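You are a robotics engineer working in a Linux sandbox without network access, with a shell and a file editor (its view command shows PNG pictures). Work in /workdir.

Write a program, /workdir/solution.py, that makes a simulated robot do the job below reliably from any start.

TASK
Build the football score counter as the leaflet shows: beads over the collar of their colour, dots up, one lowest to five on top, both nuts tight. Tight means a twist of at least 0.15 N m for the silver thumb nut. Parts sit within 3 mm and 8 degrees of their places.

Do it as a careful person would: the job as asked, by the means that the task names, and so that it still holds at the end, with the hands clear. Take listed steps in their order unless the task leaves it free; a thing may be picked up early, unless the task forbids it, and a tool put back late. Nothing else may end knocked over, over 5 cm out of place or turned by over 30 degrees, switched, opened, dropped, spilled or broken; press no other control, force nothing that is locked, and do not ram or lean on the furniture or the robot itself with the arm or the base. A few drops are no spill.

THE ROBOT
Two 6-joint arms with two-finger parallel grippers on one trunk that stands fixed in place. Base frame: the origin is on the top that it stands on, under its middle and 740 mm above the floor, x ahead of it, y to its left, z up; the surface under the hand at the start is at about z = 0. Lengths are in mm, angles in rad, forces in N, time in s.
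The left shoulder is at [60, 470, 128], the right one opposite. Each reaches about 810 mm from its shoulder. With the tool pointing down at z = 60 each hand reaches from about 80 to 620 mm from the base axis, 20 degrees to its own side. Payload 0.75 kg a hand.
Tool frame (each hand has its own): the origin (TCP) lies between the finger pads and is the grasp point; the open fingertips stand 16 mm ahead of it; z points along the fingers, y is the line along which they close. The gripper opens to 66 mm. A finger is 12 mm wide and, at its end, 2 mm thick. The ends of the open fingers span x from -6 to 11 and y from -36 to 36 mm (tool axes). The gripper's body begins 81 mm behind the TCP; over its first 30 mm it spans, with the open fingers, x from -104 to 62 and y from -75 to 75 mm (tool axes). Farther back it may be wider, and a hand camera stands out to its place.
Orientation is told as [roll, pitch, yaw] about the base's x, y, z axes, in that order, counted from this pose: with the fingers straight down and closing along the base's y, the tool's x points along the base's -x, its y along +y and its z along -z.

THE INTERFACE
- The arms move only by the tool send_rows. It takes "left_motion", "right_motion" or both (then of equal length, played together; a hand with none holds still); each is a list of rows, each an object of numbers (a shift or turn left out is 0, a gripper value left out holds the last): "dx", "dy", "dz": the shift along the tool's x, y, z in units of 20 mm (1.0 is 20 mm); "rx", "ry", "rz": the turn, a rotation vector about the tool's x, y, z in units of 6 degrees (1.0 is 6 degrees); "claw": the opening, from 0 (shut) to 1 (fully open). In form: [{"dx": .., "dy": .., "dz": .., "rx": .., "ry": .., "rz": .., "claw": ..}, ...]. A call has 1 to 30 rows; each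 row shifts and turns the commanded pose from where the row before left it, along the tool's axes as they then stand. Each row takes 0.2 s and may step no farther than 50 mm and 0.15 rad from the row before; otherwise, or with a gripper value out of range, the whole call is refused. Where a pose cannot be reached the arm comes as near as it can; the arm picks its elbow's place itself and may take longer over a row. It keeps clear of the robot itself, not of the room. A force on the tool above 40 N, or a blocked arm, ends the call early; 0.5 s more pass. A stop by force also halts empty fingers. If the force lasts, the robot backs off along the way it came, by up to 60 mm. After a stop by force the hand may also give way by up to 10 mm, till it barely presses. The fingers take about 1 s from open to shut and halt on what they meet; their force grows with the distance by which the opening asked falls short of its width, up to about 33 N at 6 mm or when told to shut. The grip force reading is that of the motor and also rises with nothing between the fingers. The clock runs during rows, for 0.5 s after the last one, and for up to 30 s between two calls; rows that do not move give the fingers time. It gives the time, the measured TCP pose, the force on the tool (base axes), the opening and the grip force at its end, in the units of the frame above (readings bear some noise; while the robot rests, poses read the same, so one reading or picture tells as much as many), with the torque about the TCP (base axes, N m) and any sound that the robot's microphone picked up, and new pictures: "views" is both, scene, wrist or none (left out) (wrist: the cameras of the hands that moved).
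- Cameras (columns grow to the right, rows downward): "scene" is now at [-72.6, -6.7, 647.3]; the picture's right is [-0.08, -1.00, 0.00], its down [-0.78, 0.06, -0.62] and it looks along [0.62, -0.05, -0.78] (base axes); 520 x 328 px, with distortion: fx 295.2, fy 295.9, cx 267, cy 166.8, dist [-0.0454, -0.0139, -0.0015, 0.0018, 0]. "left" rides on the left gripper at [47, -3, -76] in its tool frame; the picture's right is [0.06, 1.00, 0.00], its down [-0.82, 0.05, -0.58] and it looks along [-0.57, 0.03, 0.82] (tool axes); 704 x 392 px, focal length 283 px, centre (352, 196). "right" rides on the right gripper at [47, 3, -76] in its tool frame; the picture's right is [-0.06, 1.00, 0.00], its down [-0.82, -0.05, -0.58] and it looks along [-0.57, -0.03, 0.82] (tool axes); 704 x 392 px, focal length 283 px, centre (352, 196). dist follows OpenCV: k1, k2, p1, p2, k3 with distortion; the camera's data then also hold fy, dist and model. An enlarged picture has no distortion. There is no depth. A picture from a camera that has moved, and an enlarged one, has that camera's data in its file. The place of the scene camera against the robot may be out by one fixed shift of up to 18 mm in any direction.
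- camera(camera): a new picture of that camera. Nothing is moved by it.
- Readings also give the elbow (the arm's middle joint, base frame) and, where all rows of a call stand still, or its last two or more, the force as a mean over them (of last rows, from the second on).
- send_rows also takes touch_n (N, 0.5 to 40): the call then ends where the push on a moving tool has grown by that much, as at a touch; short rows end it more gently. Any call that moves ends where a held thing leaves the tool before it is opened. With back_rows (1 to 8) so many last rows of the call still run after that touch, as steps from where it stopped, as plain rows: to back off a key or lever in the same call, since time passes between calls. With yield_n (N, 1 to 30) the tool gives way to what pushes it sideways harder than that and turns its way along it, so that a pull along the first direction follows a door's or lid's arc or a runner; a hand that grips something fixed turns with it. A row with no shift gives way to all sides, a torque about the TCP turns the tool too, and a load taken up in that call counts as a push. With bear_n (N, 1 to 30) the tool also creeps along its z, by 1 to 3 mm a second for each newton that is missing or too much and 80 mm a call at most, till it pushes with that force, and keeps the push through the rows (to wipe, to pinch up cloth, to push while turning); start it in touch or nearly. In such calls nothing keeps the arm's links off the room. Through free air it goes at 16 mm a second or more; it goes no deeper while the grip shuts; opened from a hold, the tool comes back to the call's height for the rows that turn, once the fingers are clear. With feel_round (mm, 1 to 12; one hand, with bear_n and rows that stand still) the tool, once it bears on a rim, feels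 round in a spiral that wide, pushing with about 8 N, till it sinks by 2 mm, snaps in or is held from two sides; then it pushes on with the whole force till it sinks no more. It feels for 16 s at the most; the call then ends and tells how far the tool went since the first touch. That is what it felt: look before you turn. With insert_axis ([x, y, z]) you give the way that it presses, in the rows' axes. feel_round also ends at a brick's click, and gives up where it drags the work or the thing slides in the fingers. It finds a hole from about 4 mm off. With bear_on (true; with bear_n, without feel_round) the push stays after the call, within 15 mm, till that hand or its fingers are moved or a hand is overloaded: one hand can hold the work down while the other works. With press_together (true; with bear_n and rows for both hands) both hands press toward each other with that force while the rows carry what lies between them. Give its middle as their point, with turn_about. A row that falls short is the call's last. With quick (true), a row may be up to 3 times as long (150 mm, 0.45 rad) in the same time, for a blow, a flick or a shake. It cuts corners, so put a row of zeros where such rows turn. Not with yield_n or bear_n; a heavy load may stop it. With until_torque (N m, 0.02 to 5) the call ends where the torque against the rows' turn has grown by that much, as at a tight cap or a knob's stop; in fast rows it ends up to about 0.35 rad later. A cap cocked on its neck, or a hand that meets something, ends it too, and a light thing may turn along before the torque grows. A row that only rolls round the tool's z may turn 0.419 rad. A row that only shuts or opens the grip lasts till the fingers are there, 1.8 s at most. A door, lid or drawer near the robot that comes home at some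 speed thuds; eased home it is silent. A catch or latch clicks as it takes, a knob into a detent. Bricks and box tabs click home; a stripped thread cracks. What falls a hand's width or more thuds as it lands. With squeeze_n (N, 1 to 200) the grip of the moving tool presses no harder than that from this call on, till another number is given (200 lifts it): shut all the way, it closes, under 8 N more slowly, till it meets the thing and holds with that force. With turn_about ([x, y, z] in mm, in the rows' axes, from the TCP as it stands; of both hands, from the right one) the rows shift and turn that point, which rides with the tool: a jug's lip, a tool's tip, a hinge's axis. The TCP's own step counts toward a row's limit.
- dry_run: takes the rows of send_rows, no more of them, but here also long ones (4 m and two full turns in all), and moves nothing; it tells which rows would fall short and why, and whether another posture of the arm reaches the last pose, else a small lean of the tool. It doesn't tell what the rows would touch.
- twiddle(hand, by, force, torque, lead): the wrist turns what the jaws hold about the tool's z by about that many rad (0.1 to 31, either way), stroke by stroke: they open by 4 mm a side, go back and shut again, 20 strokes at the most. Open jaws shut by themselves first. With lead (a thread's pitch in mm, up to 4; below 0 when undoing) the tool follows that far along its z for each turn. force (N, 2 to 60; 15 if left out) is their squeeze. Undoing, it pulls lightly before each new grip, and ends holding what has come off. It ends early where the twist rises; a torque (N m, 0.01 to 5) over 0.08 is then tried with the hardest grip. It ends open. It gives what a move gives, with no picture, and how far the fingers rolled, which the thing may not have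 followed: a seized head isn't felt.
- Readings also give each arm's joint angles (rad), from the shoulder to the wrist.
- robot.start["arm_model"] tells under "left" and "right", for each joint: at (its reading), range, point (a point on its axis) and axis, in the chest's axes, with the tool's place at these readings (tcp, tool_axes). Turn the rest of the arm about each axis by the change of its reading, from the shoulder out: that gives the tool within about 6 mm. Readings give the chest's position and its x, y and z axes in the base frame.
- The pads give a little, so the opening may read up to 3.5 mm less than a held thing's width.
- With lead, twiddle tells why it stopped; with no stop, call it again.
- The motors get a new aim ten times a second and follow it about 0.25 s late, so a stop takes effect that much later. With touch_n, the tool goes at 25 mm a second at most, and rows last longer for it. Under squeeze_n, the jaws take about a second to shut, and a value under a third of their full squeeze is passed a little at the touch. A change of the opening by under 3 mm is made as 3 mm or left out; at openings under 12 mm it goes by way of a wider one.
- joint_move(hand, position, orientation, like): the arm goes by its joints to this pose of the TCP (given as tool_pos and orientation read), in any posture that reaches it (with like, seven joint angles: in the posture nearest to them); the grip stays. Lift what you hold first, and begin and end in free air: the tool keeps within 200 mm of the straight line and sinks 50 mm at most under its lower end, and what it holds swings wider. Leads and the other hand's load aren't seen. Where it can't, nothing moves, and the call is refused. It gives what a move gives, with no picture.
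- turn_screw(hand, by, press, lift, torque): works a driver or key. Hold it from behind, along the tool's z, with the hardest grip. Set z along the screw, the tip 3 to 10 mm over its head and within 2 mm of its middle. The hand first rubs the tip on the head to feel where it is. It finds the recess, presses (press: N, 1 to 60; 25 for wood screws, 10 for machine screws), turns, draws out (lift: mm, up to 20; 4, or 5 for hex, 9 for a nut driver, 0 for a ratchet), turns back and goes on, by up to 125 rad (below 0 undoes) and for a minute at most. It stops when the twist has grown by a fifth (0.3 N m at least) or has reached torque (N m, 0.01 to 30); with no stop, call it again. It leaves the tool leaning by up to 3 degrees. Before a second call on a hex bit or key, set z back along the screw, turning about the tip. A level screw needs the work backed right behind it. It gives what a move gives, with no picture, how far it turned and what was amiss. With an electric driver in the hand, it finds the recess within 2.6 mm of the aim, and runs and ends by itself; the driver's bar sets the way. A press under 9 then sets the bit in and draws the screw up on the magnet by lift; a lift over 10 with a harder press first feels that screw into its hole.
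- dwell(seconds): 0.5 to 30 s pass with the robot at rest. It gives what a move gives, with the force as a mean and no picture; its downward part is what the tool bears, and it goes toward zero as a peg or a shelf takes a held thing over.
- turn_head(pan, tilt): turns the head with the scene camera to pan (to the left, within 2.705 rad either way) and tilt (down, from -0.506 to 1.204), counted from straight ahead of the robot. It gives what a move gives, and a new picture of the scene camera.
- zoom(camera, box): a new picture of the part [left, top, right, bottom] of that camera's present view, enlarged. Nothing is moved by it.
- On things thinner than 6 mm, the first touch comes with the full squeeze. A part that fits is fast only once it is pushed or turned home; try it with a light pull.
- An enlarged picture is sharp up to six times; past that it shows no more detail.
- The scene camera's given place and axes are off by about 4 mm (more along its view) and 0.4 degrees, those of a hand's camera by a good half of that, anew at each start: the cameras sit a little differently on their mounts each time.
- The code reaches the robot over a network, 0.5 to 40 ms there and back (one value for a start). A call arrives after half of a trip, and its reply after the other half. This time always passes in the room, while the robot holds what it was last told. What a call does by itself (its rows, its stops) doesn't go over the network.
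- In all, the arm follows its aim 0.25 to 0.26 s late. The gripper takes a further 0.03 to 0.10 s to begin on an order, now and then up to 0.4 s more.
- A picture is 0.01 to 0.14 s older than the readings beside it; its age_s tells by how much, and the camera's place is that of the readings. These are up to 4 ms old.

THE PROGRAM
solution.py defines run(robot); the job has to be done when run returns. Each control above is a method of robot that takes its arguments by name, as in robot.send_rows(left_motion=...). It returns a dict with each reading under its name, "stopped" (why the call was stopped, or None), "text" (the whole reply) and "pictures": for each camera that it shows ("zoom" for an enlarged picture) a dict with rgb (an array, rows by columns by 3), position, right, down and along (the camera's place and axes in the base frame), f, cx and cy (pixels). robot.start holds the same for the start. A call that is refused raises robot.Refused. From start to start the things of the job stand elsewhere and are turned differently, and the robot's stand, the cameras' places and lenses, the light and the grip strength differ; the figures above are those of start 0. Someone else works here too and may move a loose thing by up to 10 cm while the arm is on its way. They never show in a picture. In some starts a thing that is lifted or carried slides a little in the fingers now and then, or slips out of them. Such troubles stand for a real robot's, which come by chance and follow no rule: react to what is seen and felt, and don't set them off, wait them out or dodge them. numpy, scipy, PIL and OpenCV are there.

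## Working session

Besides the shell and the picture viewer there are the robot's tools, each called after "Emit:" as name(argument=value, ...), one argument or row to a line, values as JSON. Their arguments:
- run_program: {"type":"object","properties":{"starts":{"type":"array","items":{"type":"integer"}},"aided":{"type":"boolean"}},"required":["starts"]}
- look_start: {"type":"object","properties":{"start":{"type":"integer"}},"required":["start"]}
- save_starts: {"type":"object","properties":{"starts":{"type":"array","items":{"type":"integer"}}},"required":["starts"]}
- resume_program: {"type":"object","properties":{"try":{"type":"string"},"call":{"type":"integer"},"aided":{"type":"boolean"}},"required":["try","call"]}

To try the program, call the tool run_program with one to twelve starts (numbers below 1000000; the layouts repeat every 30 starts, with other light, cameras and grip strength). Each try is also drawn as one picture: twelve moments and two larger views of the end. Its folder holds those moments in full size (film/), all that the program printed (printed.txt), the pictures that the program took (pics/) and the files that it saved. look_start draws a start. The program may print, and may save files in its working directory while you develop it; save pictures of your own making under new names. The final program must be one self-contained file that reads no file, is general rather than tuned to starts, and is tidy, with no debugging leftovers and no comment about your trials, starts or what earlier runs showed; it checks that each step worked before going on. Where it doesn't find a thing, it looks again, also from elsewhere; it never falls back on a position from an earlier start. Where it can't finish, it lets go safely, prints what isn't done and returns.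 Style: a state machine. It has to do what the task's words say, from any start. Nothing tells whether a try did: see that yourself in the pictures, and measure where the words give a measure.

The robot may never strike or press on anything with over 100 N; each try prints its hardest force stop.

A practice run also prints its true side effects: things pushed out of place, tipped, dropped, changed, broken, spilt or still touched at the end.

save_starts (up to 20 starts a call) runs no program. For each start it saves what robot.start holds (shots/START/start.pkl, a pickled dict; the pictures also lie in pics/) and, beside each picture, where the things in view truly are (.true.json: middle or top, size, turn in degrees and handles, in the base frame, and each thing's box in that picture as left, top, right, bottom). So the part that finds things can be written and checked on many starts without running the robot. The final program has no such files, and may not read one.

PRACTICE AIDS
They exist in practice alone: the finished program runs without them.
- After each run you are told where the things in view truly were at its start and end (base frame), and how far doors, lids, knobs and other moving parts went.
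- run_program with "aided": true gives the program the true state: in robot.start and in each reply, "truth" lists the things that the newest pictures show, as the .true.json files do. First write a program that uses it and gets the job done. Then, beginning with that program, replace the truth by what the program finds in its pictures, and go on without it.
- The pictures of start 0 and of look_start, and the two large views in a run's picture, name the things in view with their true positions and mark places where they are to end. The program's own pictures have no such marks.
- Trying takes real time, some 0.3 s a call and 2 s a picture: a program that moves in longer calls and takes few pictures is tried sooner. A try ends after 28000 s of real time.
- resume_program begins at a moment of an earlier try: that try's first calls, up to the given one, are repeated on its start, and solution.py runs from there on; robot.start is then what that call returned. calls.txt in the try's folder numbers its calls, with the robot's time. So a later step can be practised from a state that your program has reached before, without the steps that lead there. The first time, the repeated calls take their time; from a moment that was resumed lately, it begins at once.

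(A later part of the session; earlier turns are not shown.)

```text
    _, foot = self.see_foot(15)
              ~~~~~~~~~~~~~^^^^
  File "solution.py", line 2046, in see_foot
    fit = fit_foot(picture, self.room.foot_shape, guess, [12, 12, leeway, 0.01, 0.01, 0.1])
  File "solution.py", line 1016, in fit_foot
    best = poses[np.argmax(score_poses(picture, ends, poses, max(1, round(pitch / 2))) - 0.005 * off ** 2)]
                           ~~~~~~~~~~~^^^^^^^^^^^^^^^^^^^^^^^^^^^^^^^^^^^^^^^^^^^^^^^^
  File "solution.py", line 294, in score_poses
    match = np.where(edges.group == "calm", -np.hypot(grain[..., 0], grain[..., 1]), match)
ValueError: operands could not be broadcast together with shapes (359,) (9,197) (9,197)

start 116: the program crashed; ended at 9 s after 13 calls; force stops 0; side effects: none; picture: runs/030_start116/film.png
truly, at the start (base frame, mm): score counter foot middle [288.0, -22.0, 94.0], turned -96.0 degrees; red number one bead middle [175.0, 99.0, 14.0], turned 8.0 degrees; red number two bead middle [185.0, 287.0, 14.0], turned 43.0 degrees; red number three bead middle [424.0, 207.0, 9.0], turned -130.0 degrees; red number four bead middle [392.0, 66.0, 9.0], turned 50.0 degrees; red number five bead middle [222.0, 178.0, 17.0], turned -92.0 degrees; blue number one bead middle [235.0, -135.0, 17.0], turned 63.0 degrees; blue number two bead middle [272.0, -208.0, 17.0], turned 3.0 degrees; blue number three bead middle [315.0, -328.0, 17.0], turned 31.0 degrees; blue number four bead middle [234.0, -358.0, 14.0], turned -14.0 degrees; blue number five bead middle [314.0, -122.0, 14.0], turned -120.0 degrees; counter end bar middle [347.0, 173.0, 23.0], turned -92.0 degrees; silver thumb nut middle [326.0, 269.0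, 18.0], turned -68.0 degrees; silver thumb nut middle [370.0, -226.0, 18.0], turned -22.0 degrees; red bead board middle [282.0, 176.0, 8.0], turned -92.0 degrees; blue bead board middle [280.0, -240.0, 4.0], turned -90.0 degrees
truly, at the end (base frame, mm): score counter foot middle [288.0, -22.0, 94.0], turned -96.0 degrees; red number one bead middle [175.0, 99.0, 14.0], turned 8.0 degrees; red number two bead middle [185.0, 287.0, 14.0], turned 43.0 degrees; red number three bead middle [424.0, 207.0, 9.0], turned -130.0 degrees; red number four bead middle [392.0, 66.0, 9.0], turned 50.0 degrees; red number five bead middle [222.0, 178.0, 17.0], turned -92.0 degrees; blue number one bead middle [235.0, -135.0, 17.0], turned 63.0 degrees; blue number two bead middle [272.0, -208.0, 17.0], turned 3.0 degrees; blue number three bead middle [315.0, -328.0, 17.0], turned 31.0 degrees; blue number four bead middle [234.0, -358.0, 14.0], turned -14.0 degrees; blue number five bead middle [314.0, -122.0, 14.0], turned -120.0 degrees; counter end bar middle [347.0, 173.0, 23.0], turned -92.0 degrees; silver thumb nut middle [326.0, 269.0, 18.0], turned -68.0 degrees; silver thumb nut middle [370.0, -226.0, 18.0], turned -22.0 degrees; red-striped towel middle [346.0, 421.0, 20.0], its own corners [[441.0, 498.0, 2.0], [374.0, 413.0, 1.0], [283.0, 343.0, 1.0], [299.0, 530.0, 1.0]], 24% lying open; table football ball middle [445.0, -411.0, 22.0], turned 117.0 degrees
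Traceback (most recent call last):
  File "solution.py", line 2430, in run
    Job(robot).run()
    ~~~~~~~~~~~~~~^^
  File "solution.py", line 2004, in run
    state = getattr(self, state.name.lower())()
  File "solution.py", line 2070, in look_around
    _, foot = self.see_foot(15)
              ~~~~~~~~~~~~~^^^^
  File "solution.py", line 2046, in see_foot
    fit = fit_foot(picture, self.room.foot_shape, guess, [12, 12, leeway, 0.01, 0.01, 0.1])
  File "solution.py", line 1016, in fit_foot
    best = poses[np.argmax(score_poses(picture, ends, poses, max(1, round(pitch / 2))) - 0.005 * off ** 2)]
                           ~~~~~~~~~~~^^^^^^^^^^^^^^^^^^^^^^^^^^^^^^^^^^^^^^^^^^^^^^^^
  File "solution.py", line 294, in score_poses
    match = np.where(edges.group == "calm", -np.hypot(grain[..., 0], grain[..., 1]), match)
ValueError: operands could not be broadcast together with shapes (413,) (5,197) (5,197)

start 117: the program crashed; ended at 9 s after 13 calls; force stops 0; side effects: none; picture: runs/030_start117/film.png
truly, at the start (base frame, mm): score counter foot middle [321.0, 78.0, 94.0], turned 153.0 degrees; red number one bead middle [277.0, 387.0, 17.0], turned -104.0 degrees; red number two bead middle [224.0, 393.0, 13.0], turned -173.0 degrees; red number three bead middle [391.0, 371.0, 17.0], turned 11.0 degrees; red number four bead middle [331.0, 369.0, 17.0], turned 95.0 degrees; red number five bead middle [270.0, 280.0, 17.0], turned -90.0 degrees; blue number one bead middle [427.0, -117.0, 14.0], turned 50.0 degrees; blue number two bead middle [233.0, -158.0, 17.0], turned 128.0 degrees; blue number three bead middle [381.0, -246.0, 17.0], turned -54.0 degrees; blue number four bead middle [294.0, -231.0, 17.0], turned -68.0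 degrees; blue number five bead middle [357.0, -87.0, 17.0], turned -119.0 degrees; counter end bar middle [394.0, 240.0, 23.0], turned 93.0 degrees; silver thumb nut middle [466.0, 224.0, 10.0], turned 62.0 degrees; silver thumb nut middle [427.0, -61.0, 12.0], turned -78.0 degrees; blue bead board middle [325.0, -139.0, 4.0], turned -89.0 degrees; red bead board middle [330.0, 280.0, 8.0], turned -90.0 degrees
truly, at the end (base frame, mm): score counter foot middle [321.0, 78.0, 94.0], turned 153.0 degrees; red number one bead middle [277.0, 387.0, 17.0], turned -104.0 degrees; red number two bead middle [224.0, 393.0, 13.0], turned -173.0 degrees; red number three bead middle [391.0, 371.0, 17.0], turned 11.0 degrees; red number four bead middle [331.0, 369.0, 17.0], turned 95.0 degrees; red number five bead middle [270.0, 280.0, 17.0], turned -90.0 degrees; blue number one bead middle [427.0, -117.0, 14.0], turned 50.0 degrees; blue number two bead middle [233.0, -158.0, 17.0], turned 128.0 degrees; blue number three bead middle [381.0, -246.0, 17.0], turned -54.0 degrees; blue number four bead middle [294.0, -231.0, 17.0], turned -68.0 degrees; blue number five bead middle [357.0, -87.0, 17.0], turned -119.0 degrees; counter end bar middle [394.0, 240.0, 23.0], turned 93.0 degrees; silver thumb nut middle [466.0, 224.0, 10.0], turned 62.0 degrees; silver thumb nut middle [427.0, -61.0, 12.0], turned -78.0 degrees; red-striped towel middle [396.0, 521.0, 20.0], its own corners [[491.0, 598.0, 2.0], [424.0, 513.0, 1.0], [333.0, 443.0, 1.0], [349.0, 630.0, 1.0]], 24% lying open; red bead board middle [330.0, 280.0, 8.0], turned -90.0 degrees
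Traceback (most recent call last):
  File "solution.py", line 2430, in run
    Job(robot).run()
    ~~~~~~~~~~~~~~^^
  File "solution.py", line 2004, in run
    state = getattr(self, state.name.lower())()
  File "solution.py", line 2070, in look_around
    _, foot = self.see_foot(15)
              ~~~~~~~~~~~~~^^^^
  File "solution.py", line 2046, in see_foot
    fit = fit_foot(picture, self.room.foot_shape, guess, [12, 12, leeway, 0.01, 0.01, 0.1])
  File "solution.py", line 1016, in fit_foot
    best = poses[np.argmax(score_poses(picture, ends, poses, max(1, round(pitch / 2))) - 0.005 * off ** 2)]
                           ~~~~~~~~~~~^^^^^^^^^^^^^^^^^^^^^^^^^^^^^^^^^^^^^^^^^^^^^^^^
  File "solution.py", line 294, in score_poses
    match = np.where(edges.group == "calm", -np.hypot(grain[..., 0], grain[..., 1]), match)
ValueError: operands could not be broadcast together with shapes (359,) (5,197) (5,197)

start 118: the program crashed; ended at 9 s after 13 calls; force stops 0; side effects: none; picture: runs/030_start118/film.png
truly, at the start (base frame, mm): score counter foot middle [298.0, 41.0, 94.0], turned 8.0 degrees; red number one bead middle [304.0, 149.0, 17.0], turned -10.0 degrees; red number two bead middle [288.0, 316.0, 17.0], turned -67.0 degrees; red number three bead middle [415.0, 237.0, 17.0], turned 99.0 degrees; red number four bead middle [460.0, 127.0, 9.0], turned -53.0 degrees; red number five bead middle [227.0, 249.0, 14.0], turned 154.0 degrees; blue number one bead middle [322.0, -135.0, 17.0], turned -79.0 degrees; blue number two bead middle [328.0, -71.0, 13.0], turned 85.0 degrees; blue number three bead middle [342.0, -249.0, 17.0], turned 23.0 degrees; blue number four bead middle [434.0, -300.0, 14.0], turned -28.0 degrees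; blue number five bead middle [407.0, -142.0, 17.0], turned 118.0 degrees; counter end bar middle [415.0, 321.0, 15.0], turned 180.0 degrees; silver thumb nut middle [347.0, 211.0, 18.0], turned 101.0 degrees; silver thumb nut middle [429.0, -226.0, 18.0], turned -36.0 degrees; red bead board middle [330.0, 230.0, 8.0], turned -90.0 degrees; blue bead board middle [333.0, -192.0, 4.0], turned -86.0 degrees
truly, at the end (base frame, mm): score counter foot middle [298.0, 41.0, 94.0], turned 8.0 degrees; red number one bead middle [304.0, 149.0, 17.0], turned -10.0 degrees; red number two bead middle [288.0, 316.0, 17.0], turned -67.0 degrees; red number three bead middle [415.0, 237.0, 17.0], turned 99.0 degrees; red number four bead middle [460.0, 127.0, 9.0], turned -53.0 degrees; red number five bead middle [227.0, 249.0, 14.0], turned 154.0 degrees; blue number one bead middle [322.0, -135.0, 17.0], turned -79.0 degrees; blue number two bead middle [328.0, -71.0, 13.0], turned 85.0 degrees; blue number three bead middle [342.0, -249.0, 17.0], turned 23.0 degrees; blue number four bead middle [434.0, -300.0, 14.0], turned -28.0 degrees; blue number five bead middle [407.0, -142.0, 17.0], turned 118.0 degrees; counter end bar middle [415.0, 321.0, 15.0], turned 180.0 degrees; silver thumb nut middle [347.0, 211.0, 18.0], turned 101.0 degrees; silver thumb nut middle [429.0, -226.0, 18.0], turned -36.0 degrees; table football ball middle [357.0, -399.0, 22.0], turned 74.0 degrees; small ball dish middle [357.0, -399.0, 10.0], turned -106.0 degrees
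Traceback (most recent call last):
  File "solution.py", line 2430, in run
    Job(robot).run()
    ~~~~~~~~~~~~~~^^
  File "solution.py", line 2004, in run
    state = getattr(self, state.name.lower())()
  File "solution.py", line 2070, in look_around
    _, foot = self.see_foot(15)
              ~~~~~~~~~~~~~^^^^
  File "solution.py", line 2046, in see_foot
    fit = fit_foot(picture, self.room.foot_shape, guess, [12, 12, leeway, 0.01, 0.01, 0.1])
  File "solution.py", line 1016, in fit_foot
    best = poses[np.argmax(score_poses(picture, ends, poses, max(1, round(pitch / 2))) - 0.005 * off ** 2)]
                           ~~~~~~~~~~~^^^^^^^^^^^^^^^^^^^^^^^^^^^^^^^^^^^^^^^^^^^^^^^^
  File "solution.py", line 294, in score_poses
    match = np.where(edges.group == "calm", -np.hypot(grain[..., 0], grain[..., 1]), match)
ValueError: operands could not be broadcast together with shapes (375,) (9,193) (9,193)

start 119: the program crashed; ended at 9 s after 13 calls; force stops 0; side effects: none; picture: runs/030_start119/film.png
truly, at the start (base frame, mm): score counter foot middle [310.0, 56.0, 94.0], turned -102.0 degrees; red number one bead middle [266.0, 161.0, 14.0], turned 6.0 degrees; red number two bead middle [220.0, 350.0, 17.0], turned -90.0 degrees; red number three bead middle [318.0, 220.0, 17.0], turned 87.0 degrees; red number four bead middle [414.0, 186.0, 9.0], turned 17.0 degrees; red number five bead middle [220.0, 280.0, 17.0], turned -90.0 degrees; blue number one bead middle [192.0, -225.0, 17.0], turned 151.0 degrees; blue number two bead middle [352.0, -76.0, 17.0], turned 26.0 degrees; blue number three bead middle [340.0, -154.0, 17.0], turned 90.0 degrees; blue number four bead middle [333.0, -248.0, 17.0], turned -169.0 degrees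; blue number five bead middle [200.0, -23.0, 15.0], turned 178.0 degrees; counter end bar middle [405.0, 377.0, 12.0], turned 137.0 degrees; silver thumb nut middle [366.0, 297.0, 18.0], turned -152.0 degrees; silver thumb nut middle [197.0, -85.0, 18.0], turned 122.0 degrees; blue bead board middle [280.0, -140.0, 4.0], turned -90.0 degrees; red bead board middle [280.0, 280.0, 8.0], turned -90.0 degrees
truly, at the end (base frame, mm): score counter foot middle [310.0, 56.0, 94.0], turned -102.0 degrees; red number one bead middle [266.0, 161.0, 14.0], turned 6.0 degrees; red number two bead middle [220.0, 350.0, 17.0], turned -90.0 degrees; red number three bead middle [318.0, 220.0, 17.0], turned 87.0 degrees; red number four bead middle [414.0, 186.0, 9.0], turned 17.0 degrees; red number five bead middle [220.0, 280.0, 17.0], turned -90.0 degrees; blue number one bead middle [192.0, -225.0, 17.0], turned 151.0 degrees; blue number two bead middle [352.0, -76.0, 17.0], turned 26.0 degrees; blue number three bead middle [340.0, -154.0, 17.0], turned 90.0 degrees; blue number four bead middle [333.0, -248.0, 17.0], turned -169.0 degrees; blue number five bead middle [200.0, -23.0, 15.0], turned 178.0 degrees; counter end bar middle [405.0, 377.0, 12.0], turned 137.0 degrees; silver thumb nut middle [366.0, 297.0, 18.0], turned -152.0 degrees; silver thumb nut middle [197.0, -85.0, 18.0], turned 122.0 degrees; table football ball middle [368.0, -364.0, 22.0], turned 84.0 degrees; red-striped towel middle [346.0, 521.0, 20.0], its own corners [[441.0, 598.0, 2.0], [374.0, 513.0, 1.0], [283.0, 443.0, 1.0], [299.0, 630.0, 1.0]], 24% lying open
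Traceback (most recent call last):
  File "solution.py", line 2430, in run
    Job(robot).run()
    ~~~~~~~~~~~~~~^^
  File "solution.py", line 2004, in run
    state = getattr(self, state.name.lower())()
  File "solution.py", line 2070, in look_around
    _, foot = self.see_foot(15)
              ~~~~~~~~~~~~~^^^^
  File "solution.py", line 2046, in see_foot
    fit = fit_foot(picture, self.room.foot_shape, guess, [12, 12, leeway, 0.01, 0.01, 0.1])
  File "solution.py", line 1016, in fit_foot
    best = poses[np.argmax(score_poses(picture, ends, poses, max(1, round(pitch / 2))) - 0.005 * off ** 2)]
                           ~~~~~~~~~~~^^^^^^^^^^^^^^^^^^^^^^^^^^^^^^^^^^^^^^^^^^^^^^^^
  File "solution.py", line 294, in score_poses
    match = np.where(edges.group == "calm", -np.hypot(grain[..., 0], grain[..., 1]), match)
ValueError: operands could not be broadcast together with shapes (395,) (5,197) (5,197)

start 130: the program crashed; ended at 9 s after 13 calls; force stops 0; side effects: none; picture: runs/030_start130/film.png
truly, at the start (base frame, mm): score counter foot middle [240.0, -34.0, 94.0], turned -166.0 degrees; red number one bead middle [125.0, 65.0, 14.0], turned -43.0 degrees; red number two bead middle [128.0, 288.0, 9.0], turned 55.0 degrees; red number three bead middle [435.0, 225.0, 9.0], turned -154.0 degrees; red number four bead middle [370.0, 178.0, 9.0], turned -32.0 degrees; red number five bead middle [153.0, 143.0, 17.0], turned -152.0 degrees; blue number one bead middle [258.0, -362.0, 13.0], turned -88.0 degrees; blue number two bead middle [263.0, -207.0, 17.0], turned 30.0 degrees; blue number three bead middle [165.0, -122.0, 14.0], turned -94.0 degrees; blue number four bead middle [170.0, -357.0, 15.0], turned 153.0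 degrees; blue number five bead middle [181.0, -254.0, 17.0], turned -125.0 degrees; counter end bar middle [234.0, 231.0, 19.0], turned -8.0 degrees; silver thumb nut middle [302.0, 73.0, 18.0], turned -131.0 degrees; silver thumb nut middle [287.0, -144.0, 18.0], turned 161.0 degrees; score counter leaflet middle [494.0, -71.0, 133.0], turned -89.0 degrees; red bead board middle [225.0, 160.0, 8.0], turned -88.0 degrees
truly, at the end (base frame, mm): score counter foot middle [240.0, -34.0, 94.0], turned -166.0 degrees; red number one bead middle [125.0, 65.0, 14.0], turned -43.0 degrees; red number two bead middle [128.0, 288.0, 9.0], turned 55.0 degrees; red number three bead middle [435.0, 225.0, 9.0], turned -154.0 degrees; red number four bead middle [370.0, 178.0, 9.0], turned -32.0 degrees; red number five bead middle [153.0, 143.0, 17.0], turned -152.0 degrees; blue number one bead middle [258.0, -362.0, 13.0], turned -88.0 degrees; blue number two bead middle [263.0, -207.0, 17.0], turned 30.0 degrees; blue number three bead middle [165.0, -122.0, 14.0], turned -94.0 degrees; blue number four bead middle [170.0, -357.0, 15.0], turned 153.0 degrees; blue number five bead middle [181.0, -254.0, 17.0], turned -125.0 degrees; counter end bar middle [234.0, 231.0, 19.0], turned -8.0 degrees; silver thumb nut middle [302.0, 73.0, 18.0], turned -131.0 degrees; silver thumb nut middle [287.0, -144.0, 18.0], turned 161.0 degrees; red-striped towel middle [296.0, 421.0, 20.0], its own corners [[391.0, 498.0, 2.0], [324.0, 413.0, 1.0], [233.0, 343.0, 1.0], [249.0, 530.0, 1.0]], 24% lying open; table football ball middle [346.0, -402.0, 22.0], turned 112.0 degrees
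Traceback (most recent call last):
  File "solution.py", line 2430, in run
    Job(robot).run()
    ~~~~~~~~~~~~~~^^
  File "solution.py", line 2004, in run
    state = getattr(self, state.name.lower())()
  File "solution.py", line 2070, in look_around
    _, foot = self.see_foot(15)
              ~~~~~~~~~~~~~^^^^
  File "solution.py", line 2046, in see_foot
    fit = fit_foot(picture, self.room.foot_shape, guess, [12, 12, leeway, 0.01, 0.01, 0.1])
  File "solution.py", line 1016, in fit_foot
    best = poses[np.argmax(score_poses(picture, ends, poses, max(1, round(pitch / 2))) - 0.005 * off ** 2)]
                           ~~~~~~~~~~~^^^^^^^^^^^^^^^^^^^^^^^^^^^^^^^^^^^^^^^^^^^^^^^^
  File "solution.py", line 294, in score_poses
    match = np.where(edges.group == "calm", -np.hypot(grain[..., 0], grain[..., 1]), match)
ValueError: operands could not be broadcast together with shapes (352,) (9,197) (9,197)
```

```bash
cd /workdir && wc -l src/*.py && cat src/f_foot.py
```

```text
    94 src/a_geometry.py
   277 src/b_edges.py
   122 src/c_shapes.py
   336 src/d_arm.py
   148 src/e_room.py
   110 src/f_foot.py
   132 src/g_parts.py
   200 src/h_survey.py
   393 src/i_plans.py
   153 src/j_skills.py
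   457 src/k_job.py
  2422 total

# ---------------------------------------------------------------- finding the foot, calibrating on it


def colour_mask(picture, colour):
    _, a, b = np.moveaxis(picture.lab, -1, 0)
    return (a > 20) & (a > 0.9 * b) if colour == "red" else b < -12


def blobs(mask, least):
    """Centres and areas of the patches of a mask that have at least so many pixels."""
    count, _, stats, centres = cv2.connectedComponentsWithStats(mask.astype(np.uint8))
    return [(centres[k], stats[k, 4]) for k in range(1, count) if stats[k, 4] >= least]


def standing(x, y, yaw):
    return pose(spin(2, yaw), [x, y, 0])


def yaw_of(where):
    return float(np.arctan2(where[1, 0], where[0, 0]))


def fit_foot(picture, whole, guess, leeway):
    """Fits the base of the foot's shape, seeks the rods' ends from there, and fits the whole."""
    pixel = picture.f / 283
    base = fit_shape(picture, functools.partial(whole, tips=False), guess, leeway, [8 * pixel, 4 * pixel, 3])
    doubt = np.linalg.inv(base.information / 16 + np.diag(np.asarray(leeway, float) ** -2))
    ends = whole(apply(inv(base.pose), picture.eye))
    high = (ends.points[:, 2] > 100) & picture.shows(picture.project(apply(base.pose, ends.points)))
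    if high.sum() < 10:
        return base
    ends.points, ends.tangents = ends.points[high], ends.tangents[high]
    poses, off, pitch = spread_poses(base.pose, doubt, picture, ends.points, 1.5 * pixel)
    best = poses[np.argmax(score_poses(picture, ends, poses, max(1, round(pitch / 2))) - 0.005 * off ** 2)]
    return fit_shape(picture, whole, guess, leeway, [3 * pixel, 2 * pixel, 3], best)


def aim_at_collars(picture, guess):
    """The guess of the foot, swung round the camera onto the likeliest pair of red and blue patches."""
    red, blue = (picture.project(apply(guess, rod + UP * COLLAR_TOP)) for rod in RODS.values())
    least = 0.04 * norm(red - blue) ** 2
    pairs = itertools.product(*[[centre for centre, _ in blobs(colour_mask(picture, c), least)] for c in RODS])
    pair = min(pairs, key=lambda p: norm(p[0] - red) + norm(p[1] - blue) + 3 * norm(p[0] - p[1] - red + blue),
               default=(red, blue))
    turn = swing(picture.ray((red + blue) / 2), picture.ray((pair[0] + pair[1]) / 2))
    return pose(turn @ guess[:3, :3], picture.eye + turn @ (guess[:3, 3] - picture.eye))


class Sighting:
    """The foot as one picture of a hand's camera showed it."""

    def __init__(self, arm, picture, fit):
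        self.arm, self.read_tool = arm, picture.read_tool
        self.seen = inv(picture.pose) @ fit.pose
        lever = np.eye(6)
        lever[:3, 3:] = np.cross(np.eye(3), fit.pose[:3, 3] - picture.eye).T
        noise = np.linalg.inv(fit.information) + lever @ np.diag(np.repeat([0.25, 0.07 * RAD], 3) ** 2) @ lever.T
        self.weight = np.linalg.inv(np.linalg.cholesky(noise))

    def miss(self, faults, foot):
        tool = self.arm.linkage.tool(self.arm.true_posture(self.read_tool, faults))
        return self.weight @ gap(tool @ self.arm.mount(faults) @ self.seen, foot)


def solve_faults(arms, sightings, foot):
    """Finds the arms' faults and the foot's pose from the sightings. Tells how far each one is off."""
    place = np.r_[foot[:2, 3], yaw_of(foot)]

    def unpack(values):
        faults = FAULTS_MEAN + FAULTS_SPREAD * values[3:].reshape(len(arms), -1)
        return dict(zip(arms, faults)), standing(*(place + values[:3] * [15, 15, 0.03]))

    def misses(values):
        faults, where = unpack(values)
        each = np.array([s.miss(faults[s.arm], where) for s in sightings])
        return each / (1 + (each ** 2).mean(1, keepdims=True) / 9) ** 0.25

    first = np.r_[0, 0, 0, np.concatenate([(arm.faults - FAULTS_MEAN) / FAULTS_SPREAD for arm in arms])]
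    result = least_squares(lambda values: np.r_[misses(values).ravel(), values], first, max_nfev=12, ftol=1e-4)
    faults, where = unpack(result.x)
    for arm in arms:
        arm.faults = faults[arm]
    return where, np.sqrt((misses(result.x) ** 2).mean(1))


def view_postures(arm, target, blocks, distances, room=FAR):
    """Free postures that show a point between the fingers, from many sides."""
    outward = np.arctan2(*(target - arm.linkage.shoulder)[1::-1])
    in_tool = swing(unit(arm.lens[:3, :3] @ [0, -0.27, 1]), UP)
    tools = []
    for lean, aside, roll, distance in itertools.product((10, 25, 40, 60), (-40, -20, 0, 20, 40),
                                                         range(-120, 121, 30), distances):
        sight = spin(2, outward) @ spin(0, aside * RAD) @ spin(1, -lean * RAD) @ TOOL_DOWN
        turn = sight @ spin(2, roll * RAD) @ in_tool
        tools.append(pose(turn, target - distance * sight[:, 2] - turn @ arm.lens[:3, 3]))
    postures = arm.linkage.posture(tools)
    postures = postures[arm.linkage.allows(postures, 0.05) & (postures[:, 2] < 2.3) & (np.abs(postures[:, 5]) < 2)]
    return postures[clearance(arm, postures, blocks, FULL_OPENING, 16) >= room]


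def varied(postures, count):
    """So many of the postures, as unlike as can be, in an order that is quick to go through."""
    scaled = postures * [1, 1.5, 1.5, 1.5, 1.5, 0.8]
    picks = [np.argmin(postures[:, 5])]
    while len(picks) < min(count, len(postures)):
        picks.append(np.argmax(np.linalg.norm(scaled[:, None] - scaled[picks], axis=2).min(1)))
    order = min(itertools.permutations(picks), key=lambda p: np.abs(np.diff(postures[list(p)], axis=0)).max(1).sum())
    return postures[list(order)]
```

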